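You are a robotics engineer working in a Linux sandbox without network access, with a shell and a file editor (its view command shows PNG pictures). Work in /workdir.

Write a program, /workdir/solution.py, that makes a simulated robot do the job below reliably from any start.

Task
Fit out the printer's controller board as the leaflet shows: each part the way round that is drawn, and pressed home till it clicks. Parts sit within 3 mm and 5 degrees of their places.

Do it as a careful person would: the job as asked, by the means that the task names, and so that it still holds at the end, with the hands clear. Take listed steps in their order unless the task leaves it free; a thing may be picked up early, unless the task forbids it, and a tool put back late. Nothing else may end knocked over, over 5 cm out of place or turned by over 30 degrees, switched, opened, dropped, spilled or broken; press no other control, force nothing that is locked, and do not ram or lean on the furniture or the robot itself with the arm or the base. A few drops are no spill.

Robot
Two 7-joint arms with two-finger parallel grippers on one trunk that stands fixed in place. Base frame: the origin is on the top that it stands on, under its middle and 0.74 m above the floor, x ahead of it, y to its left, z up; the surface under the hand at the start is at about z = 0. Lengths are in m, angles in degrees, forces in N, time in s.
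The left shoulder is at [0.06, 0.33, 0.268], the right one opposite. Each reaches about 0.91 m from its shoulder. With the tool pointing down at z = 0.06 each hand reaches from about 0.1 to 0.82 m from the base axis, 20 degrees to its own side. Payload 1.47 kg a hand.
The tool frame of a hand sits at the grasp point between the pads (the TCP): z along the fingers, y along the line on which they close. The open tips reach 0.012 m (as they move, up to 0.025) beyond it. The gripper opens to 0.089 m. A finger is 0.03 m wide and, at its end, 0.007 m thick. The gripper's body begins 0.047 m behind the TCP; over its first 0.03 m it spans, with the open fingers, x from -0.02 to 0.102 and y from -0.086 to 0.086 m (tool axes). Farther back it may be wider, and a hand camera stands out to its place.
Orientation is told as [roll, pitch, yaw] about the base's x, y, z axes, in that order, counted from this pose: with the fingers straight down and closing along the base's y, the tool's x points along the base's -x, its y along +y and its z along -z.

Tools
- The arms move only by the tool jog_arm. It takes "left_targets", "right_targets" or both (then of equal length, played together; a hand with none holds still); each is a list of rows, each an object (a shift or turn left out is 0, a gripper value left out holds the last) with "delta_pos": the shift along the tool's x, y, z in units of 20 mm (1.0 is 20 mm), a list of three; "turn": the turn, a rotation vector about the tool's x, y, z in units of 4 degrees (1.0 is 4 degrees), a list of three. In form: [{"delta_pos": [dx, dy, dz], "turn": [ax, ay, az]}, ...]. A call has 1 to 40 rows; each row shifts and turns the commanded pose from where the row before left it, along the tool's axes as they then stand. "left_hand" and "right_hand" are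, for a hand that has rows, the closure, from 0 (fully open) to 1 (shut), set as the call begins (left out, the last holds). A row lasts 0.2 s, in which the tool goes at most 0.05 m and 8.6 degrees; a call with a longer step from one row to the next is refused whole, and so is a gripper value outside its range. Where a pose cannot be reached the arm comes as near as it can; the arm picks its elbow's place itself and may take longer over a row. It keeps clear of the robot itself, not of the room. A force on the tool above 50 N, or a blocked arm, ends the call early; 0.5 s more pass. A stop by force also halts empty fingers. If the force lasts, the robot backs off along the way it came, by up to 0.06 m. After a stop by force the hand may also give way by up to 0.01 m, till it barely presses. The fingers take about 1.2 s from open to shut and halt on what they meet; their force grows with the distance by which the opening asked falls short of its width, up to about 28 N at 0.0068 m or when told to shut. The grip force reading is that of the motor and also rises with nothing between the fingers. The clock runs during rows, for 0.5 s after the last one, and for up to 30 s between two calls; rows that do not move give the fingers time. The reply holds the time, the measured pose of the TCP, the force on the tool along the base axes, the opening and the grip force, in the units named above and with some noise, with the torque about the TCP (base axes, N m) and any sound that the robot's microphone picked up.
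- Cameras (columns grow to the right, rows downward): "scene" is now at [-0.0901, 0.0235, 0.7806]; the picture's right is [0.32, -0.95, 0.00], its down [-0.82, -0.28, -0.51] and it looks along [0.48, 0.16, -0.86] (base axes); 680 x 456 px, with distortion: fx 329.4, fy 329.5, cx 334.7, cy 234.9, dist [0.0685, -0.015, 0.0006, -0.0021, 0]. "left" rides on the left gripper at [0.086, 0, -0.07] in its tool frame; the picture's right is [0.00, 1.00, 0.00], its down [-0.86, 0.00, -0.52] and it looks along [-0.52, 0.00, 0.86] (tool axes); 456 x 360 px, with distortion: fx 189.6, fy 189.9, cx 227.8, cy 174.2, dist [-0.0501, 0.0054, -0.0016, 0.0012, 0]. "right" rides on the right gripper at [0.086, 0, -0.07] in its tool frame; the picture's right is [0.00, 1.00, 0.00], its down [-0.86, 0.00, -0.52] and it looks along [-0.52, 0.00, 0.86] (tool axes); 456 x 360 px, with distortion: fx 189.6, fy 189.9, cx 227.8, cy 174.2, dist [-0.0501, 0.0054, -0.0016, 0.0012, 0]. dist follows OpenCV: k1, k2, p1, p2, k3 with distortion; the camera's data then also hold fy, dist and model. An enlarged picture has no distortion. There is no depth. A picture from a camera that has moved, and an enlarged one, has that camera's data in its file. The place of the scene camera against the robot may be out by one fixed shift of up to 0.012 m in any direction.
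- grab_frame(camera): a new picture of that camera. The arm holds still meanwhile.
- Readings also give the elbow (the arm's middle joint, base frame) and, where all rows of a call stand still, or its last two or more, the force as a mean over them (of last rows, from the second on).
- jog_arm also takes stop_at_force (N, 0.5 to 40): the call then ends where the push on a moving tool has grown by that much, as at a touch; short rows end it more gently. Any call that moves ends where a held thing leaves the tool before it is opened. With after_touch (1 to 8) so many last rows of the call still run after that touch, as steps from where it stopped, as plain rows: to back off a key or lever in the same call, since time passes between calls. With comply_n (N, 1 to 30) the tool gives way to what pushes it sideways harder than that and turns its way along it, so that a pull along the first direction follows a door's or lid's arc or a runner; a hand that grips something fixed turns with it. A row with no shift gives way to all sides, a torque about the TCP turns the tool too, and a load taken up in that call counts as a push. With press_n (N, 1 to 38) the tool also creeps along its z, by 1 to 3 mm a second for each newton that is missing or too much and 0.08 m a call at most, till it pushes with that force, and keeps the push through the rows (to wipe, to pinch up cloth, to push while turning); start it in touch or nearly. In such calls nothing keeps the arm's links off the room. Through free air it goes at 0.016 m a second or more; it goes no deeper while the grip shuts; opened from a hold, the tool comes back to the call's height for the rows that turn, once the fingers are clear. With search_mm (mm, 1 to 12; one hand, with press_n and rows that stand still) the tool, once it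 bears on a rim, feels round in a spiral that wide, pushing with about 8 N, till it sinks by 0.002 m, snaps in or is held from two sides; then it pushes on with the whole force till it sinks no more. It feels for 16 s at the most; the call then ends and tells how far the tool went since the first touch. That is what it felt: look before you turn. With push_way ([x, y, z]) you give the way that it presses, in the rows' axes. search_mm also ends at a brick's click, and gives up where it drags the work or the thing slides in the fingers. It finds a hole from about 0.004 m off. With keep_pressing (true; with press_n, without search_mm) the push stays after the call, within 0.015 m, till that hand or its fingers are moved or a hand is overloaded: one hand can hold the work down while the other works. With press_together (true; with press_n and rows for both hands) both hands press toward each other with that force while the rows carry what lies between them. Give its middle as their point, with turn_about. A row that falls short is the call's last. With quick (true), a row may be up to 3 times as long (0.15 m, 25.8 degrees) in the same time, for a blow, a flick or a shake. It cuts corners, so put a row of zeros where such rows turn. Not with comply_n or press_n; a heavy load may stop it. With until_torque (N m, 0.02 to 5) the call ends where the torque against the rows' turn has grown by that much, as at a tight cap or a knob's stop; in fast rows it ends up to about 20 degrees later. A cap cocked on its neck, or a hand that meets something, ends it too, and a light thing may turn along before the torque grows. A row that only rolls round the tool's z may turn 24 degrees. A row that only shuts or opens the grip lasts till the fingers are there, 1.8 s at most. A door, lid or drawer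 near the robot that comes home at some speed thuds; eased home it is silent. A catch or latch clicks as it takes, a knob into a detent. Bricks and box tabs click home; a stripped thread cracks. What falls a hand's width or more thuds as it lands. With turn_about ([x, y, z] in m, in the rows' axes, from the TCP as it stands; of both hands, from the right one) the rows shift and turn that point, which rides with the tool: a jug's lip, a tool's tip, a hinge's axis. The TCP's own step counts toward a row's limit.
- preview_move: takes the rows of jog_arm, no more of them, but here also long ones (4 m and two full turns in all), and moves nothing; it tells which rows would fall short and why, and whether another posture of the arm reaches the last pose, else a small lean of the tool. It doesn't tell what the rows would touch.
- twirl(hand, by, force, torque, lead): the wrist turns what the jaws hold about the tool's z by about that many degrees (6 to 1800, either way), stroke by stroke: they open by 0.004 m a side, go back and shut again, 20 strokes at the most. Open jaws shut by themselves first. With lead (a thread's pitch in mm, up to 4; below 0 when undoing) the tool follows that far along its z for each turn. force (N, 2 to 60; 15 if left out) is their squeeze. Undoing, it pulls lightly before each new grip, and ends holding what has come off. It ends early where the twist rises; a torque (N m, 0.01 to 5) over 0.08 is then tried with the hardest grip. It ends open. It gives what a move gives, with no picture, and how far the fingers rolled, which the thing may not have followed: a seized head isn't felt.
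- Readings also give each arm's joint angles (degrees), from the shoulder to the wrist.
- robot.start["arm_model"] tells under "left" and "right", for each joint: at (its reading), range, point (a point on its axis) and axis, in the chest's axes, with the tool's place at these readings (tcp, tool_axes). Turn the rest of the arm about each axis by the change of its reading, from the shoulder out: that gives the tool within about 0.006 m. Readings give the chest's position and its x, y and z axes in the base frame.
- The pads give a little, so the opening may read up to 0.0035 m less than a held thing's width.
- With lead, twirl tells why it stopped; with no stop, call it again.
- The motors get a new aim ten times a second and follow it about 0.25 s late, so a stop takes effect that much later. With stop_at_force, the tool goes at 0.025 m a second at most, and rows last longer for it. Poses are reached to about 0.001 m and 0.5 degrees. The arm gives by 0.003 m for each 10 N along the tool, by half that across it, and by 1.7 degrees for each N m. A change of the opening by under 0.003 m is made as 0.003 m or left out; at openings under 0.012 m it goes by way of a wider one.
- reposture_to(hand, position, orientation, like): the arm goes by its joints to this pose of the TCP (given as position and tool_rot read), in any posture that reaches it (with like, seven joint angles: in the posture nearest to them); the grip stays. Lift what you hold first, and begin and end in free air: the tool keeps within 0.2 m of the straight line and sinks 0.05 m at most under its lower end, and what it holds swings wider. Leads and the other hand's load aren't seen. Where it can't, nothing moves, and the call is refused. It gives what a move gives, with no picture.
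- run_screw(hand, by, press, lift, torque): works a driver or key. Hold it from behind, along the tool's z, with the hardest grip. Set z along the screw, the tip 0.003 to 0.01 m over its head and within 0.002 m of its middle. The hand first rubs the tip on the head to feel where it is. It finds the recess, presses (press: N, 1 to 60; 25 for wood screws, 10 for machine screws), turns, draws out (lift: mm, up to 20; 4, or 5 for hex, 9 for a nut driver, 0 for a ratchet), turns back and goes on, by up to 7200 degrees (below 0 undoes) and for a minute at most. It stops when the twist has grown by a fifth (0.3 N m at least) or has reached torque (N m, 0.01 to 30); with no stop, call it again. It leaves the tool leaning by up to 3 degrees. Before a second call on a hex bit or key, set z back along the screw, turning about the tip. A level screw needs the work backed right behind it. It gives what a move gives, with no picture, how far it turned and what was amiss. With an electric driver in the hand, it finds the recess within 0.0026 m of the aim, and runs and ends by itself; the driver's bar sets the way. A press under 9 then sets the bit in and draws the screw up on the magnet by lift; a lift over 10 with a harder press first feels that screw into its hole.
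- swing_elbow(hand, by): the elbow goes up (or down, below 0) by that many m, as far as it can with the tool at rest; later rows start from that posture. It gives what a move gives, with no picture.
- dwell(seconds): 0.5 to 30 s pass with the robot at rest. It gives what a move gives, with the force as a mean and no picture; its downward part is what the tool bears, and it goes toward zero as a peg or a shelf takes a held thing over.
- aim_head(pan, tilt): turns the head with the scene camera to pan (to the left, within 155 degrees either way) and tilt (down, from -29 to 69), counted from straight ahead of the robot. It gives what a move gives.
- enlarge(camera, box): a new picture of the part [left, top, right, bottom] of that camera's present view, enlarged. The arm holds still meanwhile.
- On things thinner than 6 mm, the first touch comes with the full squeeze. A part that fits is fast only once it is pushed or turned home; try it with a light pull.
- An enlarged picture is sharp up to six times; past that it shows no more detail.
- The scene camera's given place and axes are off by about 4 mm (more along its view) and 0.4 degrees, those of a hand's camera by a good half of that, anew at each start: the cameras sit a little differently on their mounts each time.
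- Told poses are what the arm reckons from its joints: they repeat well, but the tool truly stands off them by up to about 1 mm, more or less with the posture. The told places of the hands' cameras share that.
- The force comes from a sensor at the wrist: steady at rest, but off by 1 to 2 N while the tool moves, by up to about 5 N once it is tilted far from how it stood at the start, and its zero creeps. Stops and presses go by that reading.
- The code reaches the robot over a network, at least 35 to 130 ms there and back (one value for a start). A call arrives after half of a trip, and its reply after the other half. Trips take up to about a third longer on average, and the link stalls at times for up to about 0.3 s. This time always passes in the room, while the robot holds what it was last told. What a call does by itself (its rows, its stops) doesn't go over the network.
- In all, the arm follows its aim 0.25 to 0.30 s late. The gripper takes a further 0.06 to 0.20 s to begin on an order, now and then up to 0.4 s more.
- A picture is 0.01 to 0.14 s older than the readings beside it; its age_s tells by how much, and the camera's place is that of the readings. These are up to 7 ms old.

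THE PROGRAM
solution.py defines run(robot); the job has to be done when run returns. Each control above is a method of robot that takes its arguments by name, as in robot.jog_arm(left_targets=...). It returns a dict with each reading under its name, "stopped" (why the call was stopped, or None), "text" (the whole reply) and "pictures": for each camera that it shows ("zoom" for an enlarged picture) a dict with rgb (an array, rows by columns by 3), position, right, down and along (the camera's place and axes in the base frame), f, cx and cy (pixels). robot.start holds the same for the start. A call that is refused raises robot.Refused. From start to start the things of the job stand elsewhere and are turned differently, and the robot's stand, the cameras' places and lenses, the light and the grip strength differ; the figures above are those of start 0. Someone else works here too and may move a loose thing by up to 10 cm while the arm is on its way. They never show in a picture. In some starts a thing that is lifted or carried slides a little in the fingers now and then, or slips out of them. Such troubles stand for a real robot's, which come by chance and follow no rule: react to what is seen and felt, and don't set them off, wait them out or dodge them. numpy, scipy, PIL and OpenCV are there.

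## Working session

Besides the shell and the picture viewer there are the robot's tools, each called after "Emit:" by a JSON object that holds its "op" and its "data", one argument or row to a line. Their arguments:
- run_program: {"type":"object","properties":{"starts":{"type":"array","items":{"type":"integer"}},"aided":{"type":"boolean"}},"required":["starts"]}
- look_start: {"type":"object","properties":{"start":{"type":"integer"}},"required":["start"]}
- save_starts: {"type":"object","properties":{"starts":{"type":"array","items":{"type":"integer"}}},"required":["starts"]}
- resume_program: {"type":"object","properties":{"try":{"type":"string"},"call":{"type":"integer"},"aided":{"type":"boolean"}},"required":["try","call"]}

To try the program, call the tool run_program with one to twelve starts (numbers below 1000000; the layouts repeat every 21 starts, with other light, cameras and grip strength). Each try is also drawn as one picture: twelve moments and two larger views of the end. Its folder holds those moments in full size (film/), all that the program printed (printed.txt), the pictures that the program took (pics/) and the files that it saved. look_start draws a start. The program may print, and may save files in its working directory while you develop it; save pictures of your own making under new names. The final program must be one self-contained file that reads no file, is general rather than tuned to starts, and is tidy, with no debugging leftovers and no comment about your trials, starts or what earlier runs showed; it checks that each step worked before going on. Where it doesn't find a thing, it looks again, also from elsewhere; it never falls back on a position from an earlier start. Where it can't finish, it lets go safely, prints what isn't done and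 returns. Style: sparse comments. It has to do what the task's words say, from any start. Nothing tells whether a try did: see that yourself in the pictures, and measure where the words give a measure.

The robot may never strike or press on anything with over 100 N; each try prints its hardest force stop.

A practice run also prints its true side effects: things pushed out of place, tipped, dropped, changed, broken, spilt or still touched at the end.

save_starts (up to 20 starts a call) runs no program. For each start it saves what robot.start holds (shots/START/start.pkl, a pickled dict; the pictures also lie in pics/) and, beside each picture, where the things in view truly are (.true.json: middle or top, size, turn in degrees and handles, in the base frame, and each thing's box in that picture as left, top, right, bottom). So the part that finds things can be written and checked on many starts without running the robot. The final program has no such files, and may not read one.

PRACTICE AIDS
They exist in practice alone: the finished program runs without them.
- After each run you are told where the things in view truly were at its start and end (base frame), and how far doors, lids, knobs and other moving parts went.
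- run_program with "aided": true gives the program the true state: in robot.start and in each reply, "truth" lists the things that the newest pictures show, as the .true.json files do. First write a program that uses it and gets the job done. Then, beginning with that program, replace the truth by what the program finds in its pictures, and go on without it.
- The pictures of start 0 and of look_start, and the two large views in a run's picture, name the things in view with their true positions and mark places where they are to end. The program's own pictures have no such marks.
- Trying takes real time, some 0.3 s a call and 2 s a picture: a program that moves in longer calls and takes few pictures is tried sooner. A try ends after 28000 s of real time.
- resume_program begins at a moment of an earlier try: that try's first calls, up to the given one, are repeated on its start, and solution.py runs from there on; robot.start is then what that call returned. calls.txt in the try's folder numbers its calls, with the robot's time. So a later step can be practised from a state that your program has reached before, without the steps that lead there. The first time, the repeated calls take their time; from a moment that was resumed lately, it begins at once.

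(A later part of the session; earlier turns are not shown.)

```bash
cd /workdir; cat src/g_rig.py src/j_look.py
```

```text
# ---------------------------------------------------------------- the robot

class Trouble(Exception):
    """A step did not go as planned."""
    weight = 1


class Absence(Trouble):
    """A long search found nothing."""
    weight = 9


class Refusal(Trouble):
    """The robot refused a call."""


def camera_pose(data):
    return pose(Rotation.from_matrix(np.transpose([data['right'], data['down'], data['along']])).as_matrix(), data['position'])


class Arm:
    """One arm with its hand and camera. It is the base of the thing that it holds.

    The tool follows its commanded pose (aim) in steps of about a millimetre, so moves are reckoned from the aim.
    """

    def __init__(self, rig, hand):
        self.rig, self.hand, self.holds_at = rig, hand, 0.0
        self.aim, self.rest, self.barred = self.T, PARK, []
        self.mount = inv(self.T) @ camera_pose(rig.read['pictures'][hand])

    def reading(self, name):
        return np.array(self.rig.read[f'{self.hand}_{name}'], float)

    @property
    def T(self):
        return pose(Rotation.from_euler('xyz', self.reading('tool_rot'), degrees=True).as_matrix() @ DOWN, self.reading('position'))

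    @property
    def q(self):
        return self.reading('joint angles')

    @property
    def width(self):
        return float(self.reading('width'))

    @property
    def squeezes(self):
        return self.reading('grip_force') > 3

    @property
    def force(self):
        return self.reading('contact_force')

    @property
    def other(self):
        return next(arm for arm in self.rig.arms if arm is not self)

    @property
    def load(self):
        return next((thing for thing in self.rig.things if thing.base is self), None)

    @property
    def hold(self):
        return Grip(self.load.own, self.holds_at, 0.0)

    def balls(self):
        """Balls that cover the hand and its load, in the tool's frame."""
        load = [place(self.load.own, load_balls(self.load.shape))] if self.load else []
        return np.vstack([hand_balls(self.width), *load])

    def space(self, *ignored, other=None):
        """The room of this arm, without the given things, and with the other arm parked or in the given posture."""
        mate, other = self.other.hand, self.other.rest if other is None else other
        hand = place(forward(mate, other), hand_balls(self.other.width)[::2])
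        things = [thing for thing in self.rig.things if thing not in ignored and thing.base not in self.rig.arms]
        load = self.other.load
        if load and load.kind.large and load not in ignored:
            hand = place(forward(mate, other), self.other.balls())
        balls = np.vstack([column_balls(mate), arm_balls(mate, other), hand])
        # The robot keeps its arms well off each other's shoulder.
        balls[:len(COLUMN) + len(LINKS[1]), 3] += 0 if self.rig.troubles % 2 else 0.015
        return Space(self.hand, things, balls, self.rig.area, self.barred)

    def command(self, tool, aim, **args):
        """Makes a move that is to end at this aim; returns why it stopped early, if it did."""
        reply = self.rig.call(tool, **args)
        stopped = reply['stopped']
        self.aim = self.T if stopped or any('out of reach' in key for key in reply) else aim
        if stopped and 'left the tool' in stopped:
            self.rig.call('dwell', seconds=0.8)
        for arm in self.rig.arms:
            if arm.load and (arm.width < 0.4 * arm.holds_at or not arm.squeezes):
                raise self.rig.lose(arm.load, 'slipped out of the fingers')
        return stopped

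    def jog(self, path=(), still=1, width=None, **options):
        poses = [self.aim, *path]
        steps = [inv(a) @ b for a, b in zip(poses, path)]
        rows = [{'delta_pos': (T[:3, 3] / 0.02).tolist(),
                 'turn': (Rotation.from_matrix(T[:3, :3]).as_rotvec(degrees=True) / 4).tolist()} for T in steps]
        if width is not None:
            options[f'{self.hand}_hand'] = float(np.clip(1 - width / OPEN, 0, 1))
        return self.command('jog_arm', poses[-1], **{f'{self.hand}_targets': rows + [{}] * still}, **options)

    def move(self, T, step=0.025, **options):
        n = int(np.clip(np.ceil(max(gap(self.aim, T) / step, angle(self.aim, T) / 6)), 1, 37))
        return self.jog(between(self.aim, T, np.arange(1, n + 1) / n), **options)

    def toward(self, T, **options):
        """A straight move through free air, as far as the arm gets."""
        stopped = self.move(T, **options)
        if stopped and 'left the tool' in stopped:
            stopped = self.move(T, **options)
        if stopped:
            self.barred.append(self.q)
            raise Trouble(stopped)

    def go(self, T, tolerance=1.3, **options):
        """A straight move through free air, corrected if the tool is not within tolerance (mm) of the pose."""
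        for _ in range(3):
            self.toward(T, **options)
            if gap(self.T, T) < tolerance * MM and angle(self.T, T) < 0.3 + 0.5 * tolerance:
                return
            note('resync', diff(T, self.T), v=2)  #D
            self.aim = self.T
        if gap(self.T, T) > (tolerance + 2) * MM:
            self.barred.append(self.q)
            raise Trouble('a pose is out of reach')

    def feel(self, T, step, force):
        """A slow straight move that ends at a touch; returns whether it touched."""
        way = unit((T - self.aim)[:3, 3])
        stopped = self.move(T, step, stop_at_force=force)
        if stopped and 'line' in stopped:
            self.aim = shifted(T, way * ((self.T - T)[:3, 3] @ way))
        return bool(stopped)

    def back_off(self, by):
        self.toward(backed(self.T, by), still=0)

    def grip(self, width):
        self.jog(width=width)

    def bear(self, force, zero):
        """Leans on what the tool touches so that it pushes back straight up with that force, allowing for the arm's give."""
        J, more = jacobian(self.hand, frames(self.hand, self.q)), force * Z - (self.force - zero)
        give = J @ J[:3].T @ more / 900 + np.r_[more * (0.13, 0.13, 0.26) * MM, 0, 0, 0]
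        T = pose(Rotation.from_rotvec(-give[3:]).as_matrix() @ self.aim[:3, :3], self.aim[:3, 3] - give[:3])
        return self.move(T, step=0.003, still=2)

    def rock(self, about, by):
        """Tips the tool to and fro about the x and the y axis of a frame, without lifting it."""
        tips = [pose(rot(axis, side * by)) for axis in (0, 1) for side in (1, 1, 0, -1, -1, 0)]
        return self.jog([about @ tip @ inv(about) @ self.aim for tip in tips], still=2)

    def relax(self):
        self.move(self.T, step=0.005)

    def reposture(self, q):
        """A straight move of the joints; returns whether the robot took it on."""
        T = forward(self.hand, q)
        turn = Rotation.from_matrix(T[:3, :3] @ DOWN).as_euler('xyz', degrees=True)
        try:
            stopped = self.command('reposture_to', T, hand=self.hand, position=T[:3, 3].tolist(),
                                   orientation=turn.tolist(), like=q.tolist())
        except Refusal:
            note('refused', self.hand[0], self.q, q)  #D
            return False
        note('rep', self.hand[0], q, 'off', np.abs(self.q - q).max(), T[:3, 3] * 1000, v=2)  #D
        if stopped:
            raise Trouble(stopped)
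        return True

    def edge_on(self, q):
        """Gets part of the way along a move of the joints that the robot refuses as a whole."""
        step = q - self.q
        while np.abs(step).max() > 20:
            step = step / 2
            if self.reposture(self.q + step):
                return
        note('trace', step)  #D
        stopped = self.jog(forward(self.hand, self.q + np.linspace(0, step, 13)[1:]), stop_at_force=10)
        if stopped:
            raise Trouble(stopped)

    def wend(self, q):
        """Goes to a posture by a clear way, and finds a new one where the robot refuses a leg or strays from it."""
        refused = []
        for _ in range(14):
            way = 0 < len(refused) < 3 and self.route(q, refused) or self.route(q)
            if not way:
                break
            for stop in [stop for a, b in zip([self.q, *way], way) for stop in legs(self.hand, a, b)]:
                if not self.reposture(stop):
                    refused.append((self.q, stop))
                    if len(refused) > 2:
                        self.edge_on(stop)
                    break
                if np.abs(self.q - stop).max() > 30:
                    break
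            if np.abs(self.q - q).max() <= 30 and gap(self.T, forward(self.hand, q)) < 0.015 and angle(self.T, forward(self.hand, q)) < 4:
                return
        raise Trouble('there is no clear way for the arm')

    def route(self, q, shunned=()):
        balls, space = self.balls(), self.space(other=self.other.q)
        tips = [[x, 0, 0.012, self.width / 2 + 0.016] for x in (-0.006, 0.006)]
        find = functools.partial(space.route, self.q, q, np.vstack([balls[balls[:, 3] > 0.01], tips]), self.rig.rng, shunned)
        return self.load and find(low=True) or find() or find(margin=0.014)

    def travel(self, q):
        """Goes to a posture; the other arm parks first if it is empty and in the way."""
        mate = self.other
        if not mate.load and not mate.parked():
            there = np.vstack([arm_balls(self.hand, q), place(forward(self.hand, q), self.balls())])
            if apart(there, np.vstack([arm_balls(mate.hand, mate.q), place(mate.T, mate.balls())])) < 0.2 or not self.route(q):
                mate.park()
        self.barred.append(q)
        self.wend(q)
        self.barred.pop()

    def parked(self):
        return np.abs(self.q - self.rest)[:6].max() < 15

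    def park(self):
        if not self.parked():
            self.wend(np.r_[self.rest[:6], np.clip(self.q[6], -120, 120)])

    def look(self, point, reach):
        """An enlarged picture of all within reach of a point."""
        lens = self.rig.lenses[self.hand]
        size = np.array(lens['rgb'].shape[1::-1])
        c = apply(inv(self.T @ self.mount), point)
        uv = c[:2] / max(c[2], 0.02)
        half = size * np.clip(reach / max(c[2], 0.02) * lens['f'] / size[1], 1 / 12, 0.49)
        centre = np.clip(uv * (1 + lens['dist'][0] * min(uv @ uv, 2)) * lens['f'] + (lens['cx'], lens['cy']), half, size - half)
        return self.rig.zoom(self.hand, np.r_[centre - half, centre + half])

    def calibrate(self):
        """Finds where the camera sits on the hand, from the edges of the fingers; if need be, against other backgrounds."""
        finds = []
        for turn in (0, 45, -90):
            if turn:
                self.toward(self.T @ pose(rot(2, turn)))
            views = []
            for width in (0.06, 0.02):
                self.jog(still=5, width=width)
                pic = self.look(apply(self.T, 0.01 * Z), width / 2 + 0.024).of(self)
                views.append((pic, fingers(round(self.width, 4))))
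            pic, shape = views[1]
            mid, shifts = apply(self.T, shape.middle), disc_of_shifts(0.007, 0.0007) @ pic.T[:3, :3].T
            for farther in np.arange(-9, 10, 3) * MM:
                T = slide(pic.window(mid, 0.05, 0.5 * MM), shape, shifted(self.T, farther * unit(mid - pic.eye)), shifts)[1]
                for slack in (1.5, 0.7):
                    T, found = fit(views, T, doubt((3, 3, 3), (0.25, 0.25, 0.25)), slack * MM, self.T)
                finds.append((found, inv(T) @ self.T @ self.mount))
            found, mount = max(finds, key=lambda find: find[0])
            note('mount', self.hand, diff(self.mount, mount), np.array([f[0] * 10 for f in finds]), found)  #D
            if found > 0.8:
                break
        # The fingers' rounded edges make them look nearer than they are.
        self.mount = shifted(mount, 1.5 * MM * unit(mount[:3, 3] - 0.02 * Z))


class Rig:
    """The robot, and what is known of the things around it."""

    def __init__(self, robot):
        self.robot, self.read, self.things = robot, dict(robot.start), []
        self.lenses, self.rng = dict(robot.start['pictures']), np.random.default_rng(0)
        self.arms = [Arm(self, hand) for hand in HANDS]
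        self.extent = [*SHOULDER.values(), *(arm.T[:3, 3] for arm in self.arms)]
        self.bare, self.unseen = np.zeros((2, 0, 3))
        self.skews, self.phantoms, self.last_seen = [], [], {}
        self.clicks = self.troubles = 0

    def call(self, tool, **args):
        try:
            reply = getattr(self.robot, tool)(**args)
        except self.robot.Refused as refusal:
            raise Refusal(f'{tool} was refused: {refusal}')
        self.read.update(reply)
        trace(self, tool, args, reply)  #D
        self.clicks += any(sound in str(reply.get('heard')) for sound in ('snap', 'click'))
        return reply

    def lose(self, thing, how):
        """Forgets where a thing is, so that it is sought anew; returns the trouble to raise."""
        if thing.proven or thing.kind not in self.last_seen:
            self.last_seen[thing.kind] = thing.middle * (1, 1, 0)
        if not thing.proven:
            self.phantoms.append(thing)
        self.unseen = self.last_seen[thing.kind] + disc_of_shifts(0.12, 0.04)
        self.things = [other for other in self.things if thing not in (other, other.base)]
        return Trouble(f'the {thing.kind.name} {how}')

    def count_troubles(self, count):
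        """The more has gone wrong with the part in hand, the more the choices are varied."""
        self.troubles = count
        for arm in self.arms:
            arm.rest = PARK_ASIDE if count % 4 > 1 else PARK
            if count % 4 == 0:
                arm.barred.clear()

    def jitter(self):
        return 0.5 * self.troubles * self.rng.random()

    def all(self, kind):
        return [thing for thing in self.things if thing.kind is kind]

    @property
    def board(self):
        return self.all(BOARD)[0]

    def on_board(self):
        return [thing for thing in self.things if thing.base and thing.base in self.all(BOARD)]

    @property
    def skew(self):
        """By how much the head's camera misplaces things on the table."""
        return np.mean(self.skews, 0) if self.skews else np.zeros(3)

    @property
    def area(self):
        """Points that span the work area."""
        return self.extent + [thing.middle for thing in self.things if thing.kind is not LEAFLET]

    def zoom(self, camera, box):
        data = self.call('enlarge', camera=camera, box=[int(v) for v in box])['pictures']['zoom']
        T = shifted(camera_pose(data), self.skew)
        blockers = {thing: (thing.shape, thing.T) for thing in self.things if thing.kind is not CARD}
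        balls = [np.array(FOOT + MAST[:3]) * MM * (1, 1, 1, 0.7)]
        for arm in self.arms:
            blockers[arm] = fingers(round(arm.width, 4)), arm.T
            hand, links = hand_balls(arm.width), arm_balls(arm.hand, arm.q)
            if arm.hand == camera:
                T, hand, links = arm.T @ arm.mount, hand[len(BODY):], links[:12]
            balls += [column_balls(arm.hand), place(arm.T, hand[hand[:, 3] > 0.01]), links]
        return Picture(np.ascontiguousarray(data['rgb']), data['f'], (data['cx'], data['cy']), T, blockers, np.vstack(balls))

    def overview(self, camera):
        """The view of a camera, enlarged three times; of a hand's camera, only what lies beyond the gripper."""
        size = np.array(self.lenses[camera]['rgb'].shape[1::-1])
        tiles = grid(range(3), range(3 if camera == 'scene' else 2)) * size * 0.325
        return stitch([self.zoom(camera, np.r_[corner, corner + size * 0.35]) for corner in tiles])


# ---------------------------------------------------------------- close looks

def follow_up(rig, pic, thing, radius):
    """Finds a thing again near where it was; returns whether it is there."""
    kind, before, view = thing.kind, thing.middle, unblocked(rig, pic, thing.kind) if thing.astray else pic
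    view = view.of(thing)
    enough, spread = 1.15 if kind is BOARD else 0.2 if thing.astray else 0.55, doubt((3, 3, 1), (0.3, 0.3, 5))
    finds = [refine(view, thing.shape, shake_in(pic, thing, 5), spread)]

    def poor(level):
        return max(mark / max(seen, 0.5) for mark, _, seen in finds) < level

    if thing.lies_flat and (thing.vague or not kind.large or poor(1.25 * enough)):
        rest, at = kind.rest_like(thing.T), np.r_[before[:2], thing.level]
        rests = [rest] + [other for other in kind.usual if angle(other @ kind.alike, rest).min() > 1]
        finds.append(locate(view, kind, at, radius, rests, 3 if kind.large else 4))
        if kind is BOARD:
            finds += [refine(view, kind.shape, finds[1][1] @ pose(p=pitch * X), spread) for pitch in (-0.028, 0.028)]
        if poor(1.2) and not thing.vague and kind in STEPS:
            finds.append(locate(view, kind, at, radius, kind.rests))
    mark, T, seen = max(finds, key=lambda find: find[0])
    note('again', kind.name, [round(float(f[0]), 2) for f in finds], seen, diff(thing.T, T), v=2)  #D
    if mark < enough * max(seen, 0.5):
        keep('gone ' + kind.name, pic, T0=thing.T)  #D
        return False
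    thing.T = min(T @ kind.alike, key=lambda T: angle(T, thing.T))
    if thing.vague and norm(thing.middle - before) < 0.03:
        skew = rig.skew
        rig.skews.append(skew + (thing.middle - before) * (1, 1, 0))
        for other in rig.things:
            if other.vague and not other.base and other is not thing:
                other.T = shifted(other.T, rig.skew - skew)
    thing.vague = False
    thing.settle()
    pic.blockers.update({other: (other.shape, other.T) for other in rig.things if other in pic.blockers})
    return True


def look_around(arm, thing):
    """Brings the places of a thing on the table and of its neighbours up to date; returns the picture."""
    rig, thing = arm.rig, thing.base or thing
    if thing.astray and norm(thing.middle - rig.board.middle) < 0.13:
        find_board(arm, thing.middle)
    pic = arm.look(thing.middle, max(0.08, thing.shape.radius + 0.04))
    if not follow_up(rig, pic, thing, 0.03):
        raise rig.lose(thing, 'is not where it was')
    for other in rig.things:
        near = norm(other.middle - thing.middle) < 0.05 + other.shape.radius + thing.shape.radius
        if near and other.vague and not other.base and other.kind is not LEAFLET and rate(pic.of(other), other.shape, other.T)[1] > 0.4:
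            follow_up(rig, pic, other, 0.02)
    return pic


def shake_in(pic, thing, by):
    """Shifts a thing across the view, by up to so many mm, to where it best matches the picture."""
    view = pic.of(thing).window(thing.middle, thing.shape.radius + by * MM, 0.4 * thing.shape.step)
    return slide(view, thing.shape, thing.T, disc_of_shifts(by * MM, 0.7 * MM) @ pic.T[:3, :3].T)[1]


def sharpen(pics, thing, spread, slack=1.2):
    """Fits a thing's pose closely to the pictures; returns the share of its edges that were found in the last."""
    views = [(pic.of(thing).window(thing.middle, thing.shape.radius + 0.006, 0.14 * MM), thing.kind.detail) for pic in pics]
    prior = thing.flattened(thing.level) if thing.lies_flat and spread[2].any() else thing.T
    T = fit(views, thing.T, spread, slack * MM, prior)[0]
    T, found = fit(views, T, spread, 0.5 * MM, prior)
    note('fit', thing.kind.name, found, diff(pose(p=thing.middle), pose(T[:3, :3] @ thing.T[:3, :3].T, apply(T, thing.shape.middle))), v=2)  #D
    show('fit ' + thing.kind.name, [(pics[-1].of(thing), thing.shape, T)], pics[-1].ground(pics[-1].size / 2.0, thing.middle[2]) if thing.kind.large else None, min(thing.shape.radius * 1.3, pics[-1].size[1] / 2 * pics[-1].pixel(thing.middle)))  #D
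    thing.T = T
    return found


def check_load(arm, pic=None):
    """Measures how the load sits in the fingers; returns whether it has slid or turned in them."""
    thing, R, before = arm.load, arm.T[:3, :3], arm.load.T
    shape = thing.kind.detail
    pic = pic or arm.look(thing.middle, shape.radius + 0.008)
    keep('held ' + thing.kind.name, pic, tool=arm.T, held=thing.own, q=arm.q)  #D
    view = pic.of(thing).window(thing.middle, shape.radius + 0.012, 0.22 * shape.step)
    view.blank(thing.middle[2])

    def judge(guess, spread):
        T, found = fit([(view, shape)], fit([(view, shape)], guess, spread, 0.8 * shape.step)[0], spread, 0.4 * MM, guess)
        return rate(view, shape, T)[0] + found - 0.011 * angle(T, before), T

    pivot, shifts = arm.T @ pose(p=0.016 * Z), np.arange(-6, 9, 0.5)[:, None] * MM * R[:, 2]
    slides = [slide(view, shape, T, shifts) for T in pivot @ pose(rot(1, np.arange(-40, 41, 4.0))) @ inv(pivot) @ before]
    guesses = []
    for _, T in sorted(slides, key=lambda t: 0.01 * angle(t[1], before) - t[0]):
        if len(guesses) < 4 and all(angle(T, other) > 6 for other in guesses):
            guesses.append(T)
    slid = max((judge(T, doubt((1.5, 0.4, 2), (1, 4, 1), R)) for T in guesses), key=lambda t: t[0])
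    stayed = judge(before, doubt((0.6, 0.4, 0.6), (1, 1.5, 1), R))
    note('held', thing.kind.name, 'stayed', stayed[0], 1.0, 'slid', slid[0], diff(arm.T @ pose(p=apply(thing.own, shape.middle)), pose(slid[1][:3, :3] @ thing.own[:3, :3].T, apply(slid[1], shape.middle))), v=2)  #D
    if slid[0] > stayed[0] + 0.15:
        thing.T = slid[1]
    sharpen([pic], thing, doubt((0.6, 0.4, 0.5), (1.5, 3, 1.5), R))
    return gap(thing.T, before) > 1.5 * MM or angle(thing.T, before) > 4


def read_card(rig, card):
    """Looks at one face of the card in its holder, to tell on which side the label is."""
    arm = vantage(rig, card.middle, 0.2, heading(card.T) + np.array([90, 65, 115, -90, -65, -115]))
    if not arm:
        raise Trouble('the card can not be looked at')
    look_around(arm, card)
    pic = arm.look(card.middle, 0.035)
    keep('card', pic, T0=card.T)  #D
    view = pic.window(card.middle, 0.03, 0.4 * MM)
    sides = [refine(view, card.shape, slide(view, card.shape, T, disc_of_shifts(0.005, MM))[1], doubt((2, 1, 0.5), (3, 1, 1), T[:3, :3]))
             for T in spun(card.base.T @ CARD_SLOT, card.shape, (0, 180))]
    mark, card.T, _ = max(sides, key=lambda side: side[0])
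    note('card', [round(s[0], 2) for s in sides], diff(card.base.T @ CARD_SLOT, card.T))  #D
    show('card', [(pic, card.shape, card.T)])  #D
    if mark < 0.3:
        raise rig.lose(card.base, 'does not show the card')
    card.vague = False


def find_board(arm, near):
    """Brings the board's pose up to date from over the given point; returns the picture."""
    rig, board = arm.rig, arm.rig.board
    for reach, radius in ((0.11, 0.025), (0.4, 0.13)):
        pic = arm.look(near, reach)
        keep('board', pic, T0=board.T)  #D
        if follow_up(rig, pic, board, radius):
            sharpen([pic], board, doubt((3, 3, 0.7), (0.15, 0.15, 2)))
            return pic
    mark, T, _ = sweep(rig.overview('scene').of(board, *rig.on_board()), BOARD, board.middle * (1, 1, 0), 0.3)
    if mark > 0.5:
        board.T, board.vague = T, True
    raise Trouble('the board is not where it was')
```

```bash
cd /workdir; cat src/a_head.py src/b_kin.py src/d_things.py
```

```text
"""Fits out the printer's controller board as its leaflet shows."""
import collections
import functools
import itertools

import cv2
import numpy as np
from scipy.spatial.transform import Rotation

MM = 0.001
X, Y, Z = np.eye(3)


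# ---------------------------------------------------------------- geometry

def rot(axis, deg):
    """Rotation (or a stack of them) about the x, y or z axis, given as 0, 1 or 2."""
    a = np.radians(deg)
    c, s = np.cos(a), np.sin(a)
    i, j = (axis + 1) % 3, (axis + 2) % 3
    R = np.zeros(np.shape(a) + (3, 3))
    R[..., axis, axis] = 1
    R[..., i, i], R[..., j, j], R[..., i, j], R[..., j, i] = c, c, -s, s
    return R


def pose(R=np.eye(3), p=(0, 0, 0)):
    T = np.zeros(np.broadcast_shapes(np.shape(R)[:-2], np.shape(p)[:-1]) + (4, 4))
    T[..., :3, :3], T[..., :3, 3], T[..., 3, 3] = R, p, 1
    return T


def inv(T):
    Rt = np.swapaxes(T[..., :3, :3], -1, -2)
    return pose(Rt, -(Rt @ T[..., :3, 3:])[..., 0])


def apply(T, pts):
    return np.asarray(pts) @ np.swapaxes(T[..., :3, :3], -1, -2) + (T[..., None, :3, 3] if T.ndim > 2 else T[:3, 3])


def shifted(T, d):
    return pose(T[..., :3, :3], T[..., :3, 3] + d)


def flat(x, y, yaw, z=0.0):
    return pose(rot(2, yaw), np.stack(np.broadcast_arrays(x, y, z), -1))


def norm(v):
    return np.sqrt(np.einsum('...i,...i', v, v))


def unit(v):
    return v / (norm(v)[..., None] + 1e-12)


def angle(Ta, Tb):
    c = ((Ta[..., :3, :3] * Tb[..., :3, :3]).sum((-1, -2)) - 1) / 2
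    return np.degrees(np.arccos(np.clip(c, -1, 1)))


def gap(Ta, Tb):
    return norm(Ta[..., :3, 3] - Tb[..., :3, 3])


def heading(T):
    return np.degrees(np.arctan2(T[1, 0], T[0, 0]))


def wrap(deg):
    return (deg + 180) % 360 - 180


def between(Ta, Tb, f):
    turn = Rotation.from_matrix(Ta[:3, :3].T @ Tb[:3, :3]).as_rotvec()
    f = np.asarray(f, float)[:, None]
    return pose(Ta[:3, :3] @ Rotation.from_rotvec(f * turn).as_matrix(), Ta[:3, 3] + f * (Tb[:3, 3] - Ta[:3, 3]))


def grid(*axes):
    return np.stack(np.meshgrid(*axes, indexing='ij'), -1).reshape(-1, len(axes))


def corners(lo, hi):
    return grid(*np.transpose([lo, hi]))


# ---------------------------------------------------------------- arm kinematics

HANDS = ('left', 'right')
SHOULDER = {'left': np.array([0.06, 0.33, 0.268]), 'right': np.array([0.06, -0.33, 0.268])}
SIGN = {'left': np.array([-1, 1, -1, 1, -1, 1, -1]), 'right': np.ones(7)}
LOW = np.array([-175, -116, -175, -3, -175, -95, -175.0])
HIGH = np.array([175, 118, 175, 181, 175, 178, 175.0])
UPPER, FORE, WRIST = np.array([[0.0525, 0, 0.293], [-0.0775, 0, 0.3425], [-0.076, 0, 0.097]])
TOOL, OPEN = 0.1498, 0.0887
DOWN = np.diag([-1.0, 1.0, -1.0])


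def frames(hand, q):
    """Axes and origins of the seven links and of the tool, for one or many postures."""
    q = np.asarray(q, float) * SIGN[hand]
    R, p = np.eye(3), np.broadcast_to(SHOULDER[hand], q.shape[:-1] + (3,))
    out = []
    for i, step in enumerate((None, None, None, UPPER, FORE, None, WRIST)):
        if step is not None:
            p = p + R @ step
        R = R @ rot(1 if i % 2 else 2, q[..., i])
        out.append(pose(R, p))
    return out + [pose(R @ rot(2, 180), p + R[..., 2] * TOOL)]


def forward(hand, q):
    return frames(hand, q)[-1]


def jacobian(hand, F):
    """The tool's shift and turn for each joint's turn, given the frames."""
    axes = np.stack([f[..., :3, 1 if i % 2 else 2] * SIGN[hand][i] for i, f in enumerate(F[:7])], -1)
    levers = F[7][..., :3, 3:] - np.stack([f[..., :3, 3] for f in F[:7]], -1)
    return np.concatenate([np.cross(axes, levers, axis=-2), axes], -2)


def postures(hand, T, rolls=np.arange(-168, 169, 4.0), margin=6):
    """All joint solutions for the tool pose T, one family for each angle of the last joint."""
    q7 = np.repeat(rolls, 2) * SIGN[hand][6]
    R6 = T[:3, :3] @ rot(2, 180 - q7)
    d = T[:3, 3] - T[:3, 2] * TOOL - R6 @ WRIST - SHOULDER[hand]
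    a, b = norm(UPPER), norm(FORE)
    bend = (norm(d) ** 2 - a * a - b * b) / (2 * a * b)
    q4 = np.degrees(np.arccos(np.clip(bend, -1, 1)) + np.arctan2(UPPER[0], UPPER[2]) - np.arctan2(FORE[0], FORE[2]))
    E = rot(1, q4)
    v, d = unit(UPPER + E @ FORE), unit(d)
    dl = np.einsum('nji,nj->ni', R6, d)
    c = (v * E[:, :, 2]).sum(1) / np.hypot(dl[:, 0], dl[:, 2] + 1e-12)
    q6 = np.degrees(np.arctan2(-dl[:, 0], dl[:, 2]) + np.tile([1, -1], len(rolls)) * np.arccos(np.clip(c, -1, 1)))
    R5 = R6 @ rot(1, -q6)
    n, m = unit(np.cross(d, R5[:, :, 2])), unit(np.cross(v, E[:, :, 2]))
    R3 = np.stack([d, n, np.cross(d, n)], 2) @ np.stack([v, m, np.cross(v, m)], 1)
    spin = np.swapaxes(R3 @ E, 1, 2) @ R5
    q1, q3, q5 = np.degrees([np.arctan2(R3[:, 1, 2], R3[:, 0, 2]), np.arctan2(R3[:, 2, 1], -R3[:, 2, 0]),
                             np.arctan2(spin[:, 1, 0], spin[:, 0, 0])])
    q2 = np.degrees(np.arccos(np.clip(R3[:, 2, 2], -1, 1)))
    q = np.stack([q1, q2, q3, q4, q5, q6, q7], 1)[(np.abs(bend) < 0.99) & (np.abs(c) < 1)]
    q = np.concatenate([q, q * [1, -1, 1, 1, 1, 1, 1] + [180, 0, 180, 0, 0, 0, 0]]) * SIGN[hand]
    q = (q - (LOW + HIGH) / 2 + 180) % 360 - 180 + (LOW + HIGH) / 2
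    return q[((q > LOW + margin) & (q < HIGH - margin)).all(1)]


def follow(hand, q, path):
    """The postures along tool poses, by the least joint motion from q; None if it can't follow."""
    out = []
    for T in path:
        for _ in range(8):
            F = frames(hand, q)
            err = np.r_[T[:3, 3] - F[7][:3, 3], Rotation.from_matrix(T[:3, :3] @ F[7][:3, :3].T).as_rotvec()]
            if norm(err) < 3e-4:
                break
            J = jacobian(hand, F)
            q = q + np.degrees(J.T @ np.linalg.solve(J @ J.T + 1e-5 * np.eye(6), err))
        else:
            return None
        if (q < LOW + 2).any() or (q > HIGH - 2).any():
            return None
        out.append(q)
    return np.array(out)


# ---------------------------------------------------------------- the things of the job

def headers(gauge):
    pins = [box('gold', 0.9, 0.9, (0, 6.3), (x, (i - 3.5) * 2.54)) for x in (-gauge, gauge) for i in range(8)]
    return pins + [box('black', 2.5, 20.3, (6.3, 8.6), (x, 0)) for x in (-gauge, gauge)]


def driver(*heat_sink):
    return Shape(1.3, *headers(6.35), box('purple', 15.2, 20.4, (8.6, 10.2)), disc('metal', 4.3, (10.2, 11.9), (0, -7)),
                 *[box('blue', x, (-3.1, 9.9), z) for x, z in heat_sink])


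def radio():
    return [*headers(7.6), box('red', 17.9, (-16.1, 11.9), (8.6, 10.2)), box('metal', 14.6, (-4.6, 10.3), (10.2, 15.2))]


def card(*contacts):
    label = [box(colour, 19, (-1.07, -1.07), z) for colour, z in (('white', (13.2, 24.1)), ('orange', (24.1, 29.4)))]
    return [box('black', 24, 2.1, (0, 32)), *label, *[box('gold', x, (1.07, 1.07), (0.7, 6)) for x in contacts]]


def terminal(colour, poles):
    width = 5.08 * poles
    levers = [box('metal', 3, 2.6, (21.4, 22.2), (x, y)) for x in spaced(-width / 2, width / 2, 5.08) for y in (-4.4, 4.4)]
    return [box(colour, width - 1.3, 8, (0, 7.5), bevel=(0.6, 0.6, 0)), box(colour, width + 0.9, 14, (7.5, 21.4), bevel=0.6), *levers]


def socket(colour, at, size, top, mouth, slots=(0,)):
    return [box(colour, *size, (PCB, top), at)] + [box('black', *mouth, (top + 0.02,) * 2, (at[0] + x, at[1])) for x in slots]


def board():
    solids = [box('metal', 210, 122.5, (0, 30.9)), box('metal', 221, 133, (30.9, 33.4), bevel=(0, 0, 6)),
              box('lacquer', 212.4, 126.2, (PCB - 1.6, PCB)), box('black', 15.6, 15.6, (PCB, 43.7), (-4, -5))]
    for x in range(-56, 57, 28):
        solids += socket('black', (x, 35), (19.4, 24.3), 50.5, (2.7, 20.5), (-6.35, 6.35))
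        solids.append(disc('metal', 6.3, (PCB, 48), (x, 55)))
    solids += socket('black', (62, -5), (21.9, 24.3), 50.5, (2.7, 20.5), (-7.6, 7.6))
    solids += socket('metal', (-66, -5), (29.7, 7.9), 54.3, (25.6, 3.5))
    solids += socket('orange', (-76, -43), (35.2, 13.8), 51.1, (29.8, 8.9))
    for x in (-36, -5):
        solids += socket('green', (x, -43), (19.65, 13.8), 51.1, (15.1, 8.9))
    for x in (24, 50):
        solids += socket('black', (x, -43), (8.1, 20.9), 50.5, (2.7, 16.4))
    solids += socket('black', (82, -43), (16.8, 17.7), 50.5, (2.7, 13.9), (-5, 5))
    return solids + [disc('black', 5.7, (PCB, 86.5), (x, 35)) for x in (-88, 88)]


def bridge():
    solids = [box('orange', 198, 46, (0, 7.5), bevel=(0, 0, 7))]
    for side in (-1, 1):
        solids += [box('black', 39.7, 39.7, (7.5, 17.7), (42 * side, 0), (0, 0, 2.6)),
                   disc('yellow', 14, (17.75, 17.75), (42 * side, 0)), disc('black', 37.5, (-0.02, -0.02), (42 * side, 0)),
                   *[disc('black', 6.6, (z, z), (88 * side, 0)) for z in (-0.02, 7.52)]]
    return solids


def leaflet():
    drawings = [(-137, 215, 75, 38), (2, 213, 75, 36), (138, 213, 75, 36), (-140, 124, 75, 36), (-14, 126, 105, 46),
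                (140, 120, 70, 32), (-135, 34, 62, 28), (0, 42, 85, 36), (135, 30, 115, 42)]
    cells = [box('white', 135, 87.5, (2.05, 2.05), (x, y)) for x, y in ((-135.5, 49.5), (135.5, 49.5), (0, 137), (-135.5, 224.5), (135.5, 224.5))]
    return [box('white', 426, (0, 300), (0, 2)), box('orange', 112, 22, (2.1, 2.1), (135, 63)), *cells,
            *[box('green', w, h, (2.1, 2.1), (x, y)) for x, y, w, h in drawings]]


def holder():
    return [box('white', 144, 44, (0, 9.6)), *[box('black', 1.3, 15, (9.62, 9.62), (x, 0)) for x in (-55, -5.5)]]


def resting(shape, up, lean=0.0, lift=0.0):
    """The pose in which that axis of the shape points up and its middle is over the origin."""
    R = {'z': np.eye(3), '-z': rot(0, 180), 'x': rot(1, -90 + lean), '-x': rot(1, 90 - lean),
         'y': rot(0, 90 - lean), '-y': rot(0, -90 + lean)}[up]
    low = min((corners(lo, hi) @ R[2]).min() for lo, hi in shape.bounds)
    return pose(R, -R @ shape.middle * (1, 1, 0) + (lift * MM - low) * Z)


class Kind:
    """A kind of thing. turns: in how many turns about its z it looks alike; ups: the axes that may point up as it lies,
    with a semicolon before the unusual ones. For the parts, in mm: seats: their places on the board, home and rim: the
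    height of their foot when home and when it first touches, beside: a shift from the seat at which the foot lands on
    the rim, tops: how far up the part the finger tips may stay to fit it, waist: how far up a second hand may hold it.
    detail is the shape for close pictures, bulk the one for finding it among others.
    """

    def __init__(self, name, shape, colour, turns, ups, lean=0.0, seats=(), home=0.0, rim=0.0, beside=(0, 0), tops=(),
                 waist=0.0):
        self.name, self.colour, self.turns = name, colour, turns
        self.shape = self.detail = self.bulk = shape
        self.usual, self.rests = ([resting(shape, up, lean * ('x' in up)) for up in some.split()]
                                  for some in (ups.split(';')[0], ups.replace(';', '')))
        sides = [resting(shape, up) for up in ('z', 'x', 'y', '-z', '-x', '-y')[:{1: 6, 2: 4}.get(turns, 2)]]
        self.sides = [side for side in sides if apply(side, shape.middle)[2] < 0.03]
        self.seats = [pose(p=np.array([x, y, home]) * MM) for x, y in seats]
        self.count, self.large = max(1, len(seats)), shape.radius > 0.05
        self.travel, self.beside = (rim - home) * MM, np.array([*beside, 0]) * MM
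        self.tops, self.waist = np.array(tops) * MM, waist * MM
        self.alike = flat(0, 0, np.arange(turns) * 360 / turns)

    def rest_like(self, T):
        """The resting pose whose tilt is nearest to that of T."""
        return min((rest @ alike for rest in self.rests for alike in self.alike), key=lambda rest: norm(rest[2, :3] - T[2, :3]))


PCB = 41.4
DECK = PCB * MM
DRIVER = Kind('driver', driver((13.9, (10.2, 23))), 'blue', 1, 'x -x; z y -y -z', -3, [(x, 35) for x in range(-56, 57, 28)],
              44.3, 50.5, (2.8, 0), [13.8], 10.8)
DRIVER.detail = driver((13.9, (10.2, 11.8)), *[((x - 0.55, x + 0.55), (11.8, 23)) for x in np.linspace(-6.4, 6.4, 6)])
RADIO = Kind('radio', Shape(1.3, *radio()), 'red', 1, 'z; x -x -z -y', -17, [(62, -5)], 44.3, 50.5, (2.8, 0), [8, 11], 9)
RADIO.bulk = Shape(1.3, *radio()[16:])
CARD = Kind('card', Shape(1.5, *card(*[(x - 0.85, x + 0.85) for x in spaced(-10.2, 10.2, 2.55)])), 'black', 1, 'y -y', 0,
            [(-66, -5)], 42, 54.3, (0, -2.9), [19], 15)
CARD.bulk = Shape(1.5, *card(19.6))
NARROW = Kind('narrow terminal', Shape(1.3, *terminal('green', 3)), 'green', 2, 'y; z x -z', 0, [(-36, -43), (-5, -43)],
              43.1, 51.1, (0, -4.5), [14.5], 12)
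WIDE = Kind('wide terminal', Shape(1.5, *terminal('orange', 6)), 'orange', 2, 'y; z x -z', 0, [(-76, -43)],
            43.1, 51.1, (0, -4.5), [14.5], 12)
FUSE = Kind('fuse', Shape(1.1, box('blue', 4, 18.5, (6.4, 16.3)), box('blue', 5.3, 19.1, (16.3, 18.6)),
                          *[box('metal', 0.8, 5.2, (0, 6.4), (0, y)) for y in (-4.6, 4.6)]),
            'blue', 2, 'x; y -z', 4, [(24, -43), (50, -43)], 44.1, 50.5, (-2.7, 0), [14.3, 15.1], 12.1)
RELAY = Kind('relay', Shape(1.5, box('yellow', 15.3, 23, (6.8, 31), bevel=1), *[box('metal', 0.8, 12, (0, 6.8), (x, 0)) for x in (-5, 5)]),
             'yellow', 2, 'x; z y -z', 0, [(82, -43)], 43.7, 50.5, (2.5, 0), [19], 15.5)
PILLAR = Kind('pillar', Shape(1.2, disc('ivory', 15, (0, 36)), disc('white', 15, (36.02, 36.02)), disc('black', 6.5, (36.05, 36.05))),
              'white', 12, 'z; x', 0, [(-88, 35), (88, 35)], 41.7, 88, (0, 5.4), [23], 19)
BRIDGE = Kind('fan bridge', Shape(3.0, *bridge()), 'orange', 2, 'z; -z y', 0, [(0, 35)], 77.7, 88, (0, 7), [2.2])
BOARD = Kind('board', Shape(2.5, *board()), 'green', 1, 'z')
HOLDER = Kind('holder', Shape(3.0, *holder(), box('black', 24, 2.1, (9.6, 36), (46.5, 0))), 'white', 1, 'z')
BARE_HOLDER = Shape(3.0, *holder())
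LEAFLET = Kind('leaflet', Shape(16.0, *leaflet()), 'white', 1, 'z')
LEAFLET.usual = LEAFLET.rests = [pose(rot(0, 60), (0, -0.075, 0.002))]
STEPS = [DRIVER, RADIO, CARD, NARROW, WIDE, RELAY, FUSE, PILLAR, BRIDGE]
CARD_SLOT = pose(p=(0.0465, 0, 0.004))
LEDGES = {BOARD: (DECK, 0.051, 0.067), HOLDER: (0.0096,), BRIDGE: (0.0177,)}


class Thing:
    """One thing at the pose T. It moves with its base, if it has one.

    A vague one has only been seen from afar; a proven one has been seen closely or held. level is the height of the plane
    on which it lies flat, None if it doesn't. misses counts the vain attempts at it.
    """

    def __init__(self, kind, T, base=None, vague=False, level=0.0):
        self.kind, self.shape = kind, BARE_HOLDER if kind is HOLDER else kind.shape
        self.base, self.vague, self.proven, self.level, self.misses = base, vague, False, level, 0
        self.T = T

    @property
    def T(self):
        return self.base.T @ self.own if self.base else self.own

    @T.setter
    def T(self, T):
        self.own = inv(self.base.T) @ T if self.base else T

    def rebase(self, base):
        self.base, self.T = base, self.T

    @property
    def middle(self):
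        return apply(self.T, self.shape.middle)

    @property
    def lies_flat(self):
        return self.level is not None and not self.base

    @property
    def astray(self):
        return self.level != 0

    def flattened(self, level):
        """The nearest pose in which it rests on the plane at that height."""
        rest = self.kind.rest_like(self.T)
        M = self.T[:3, :3] @ rest[:3, :3].T
        return flat(*self.middle[:2], np.degrees(np.arctan2(M[1, 0] - M[0, 1], M[0, 0] + M[1, 1])), level) @ rest

    def settle(self):
        if self.lies_flat:
            self.T = self.flattened(self.level)


def tip_reach(width):
    """How far the finger tips stand beyond the TCP at this opening."""
    return np.sqrt(0.0549 ** 2 - ((width - 0.0176) / 2) ** 2) - 0.0296


@functools.lru_cache(64)
def fingers(width):
    tip, half, solids = tip_reach(width) / MM, width / MM / 2, []
    for s in (-1, 1):
        solids += [box('black', 29.1, (s * half, s * (half + 1.83)), (tip - 37.6, tip - 0.6), bevel=(0, 2.8, 0)),
                   box('black', 32.1, (s * (half + 1.83), s * (half + 6.83)), (tip - 38.6, tip), bevel=(0, 3.3, 0)),
                   box('black', 17.4, (s * (half + 6.83), s * (half + 13.5)), (tip - 38.6, tip - 9.4), bevel=(0, 4, 0))]
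    return Shape(1.2, *solids)
```

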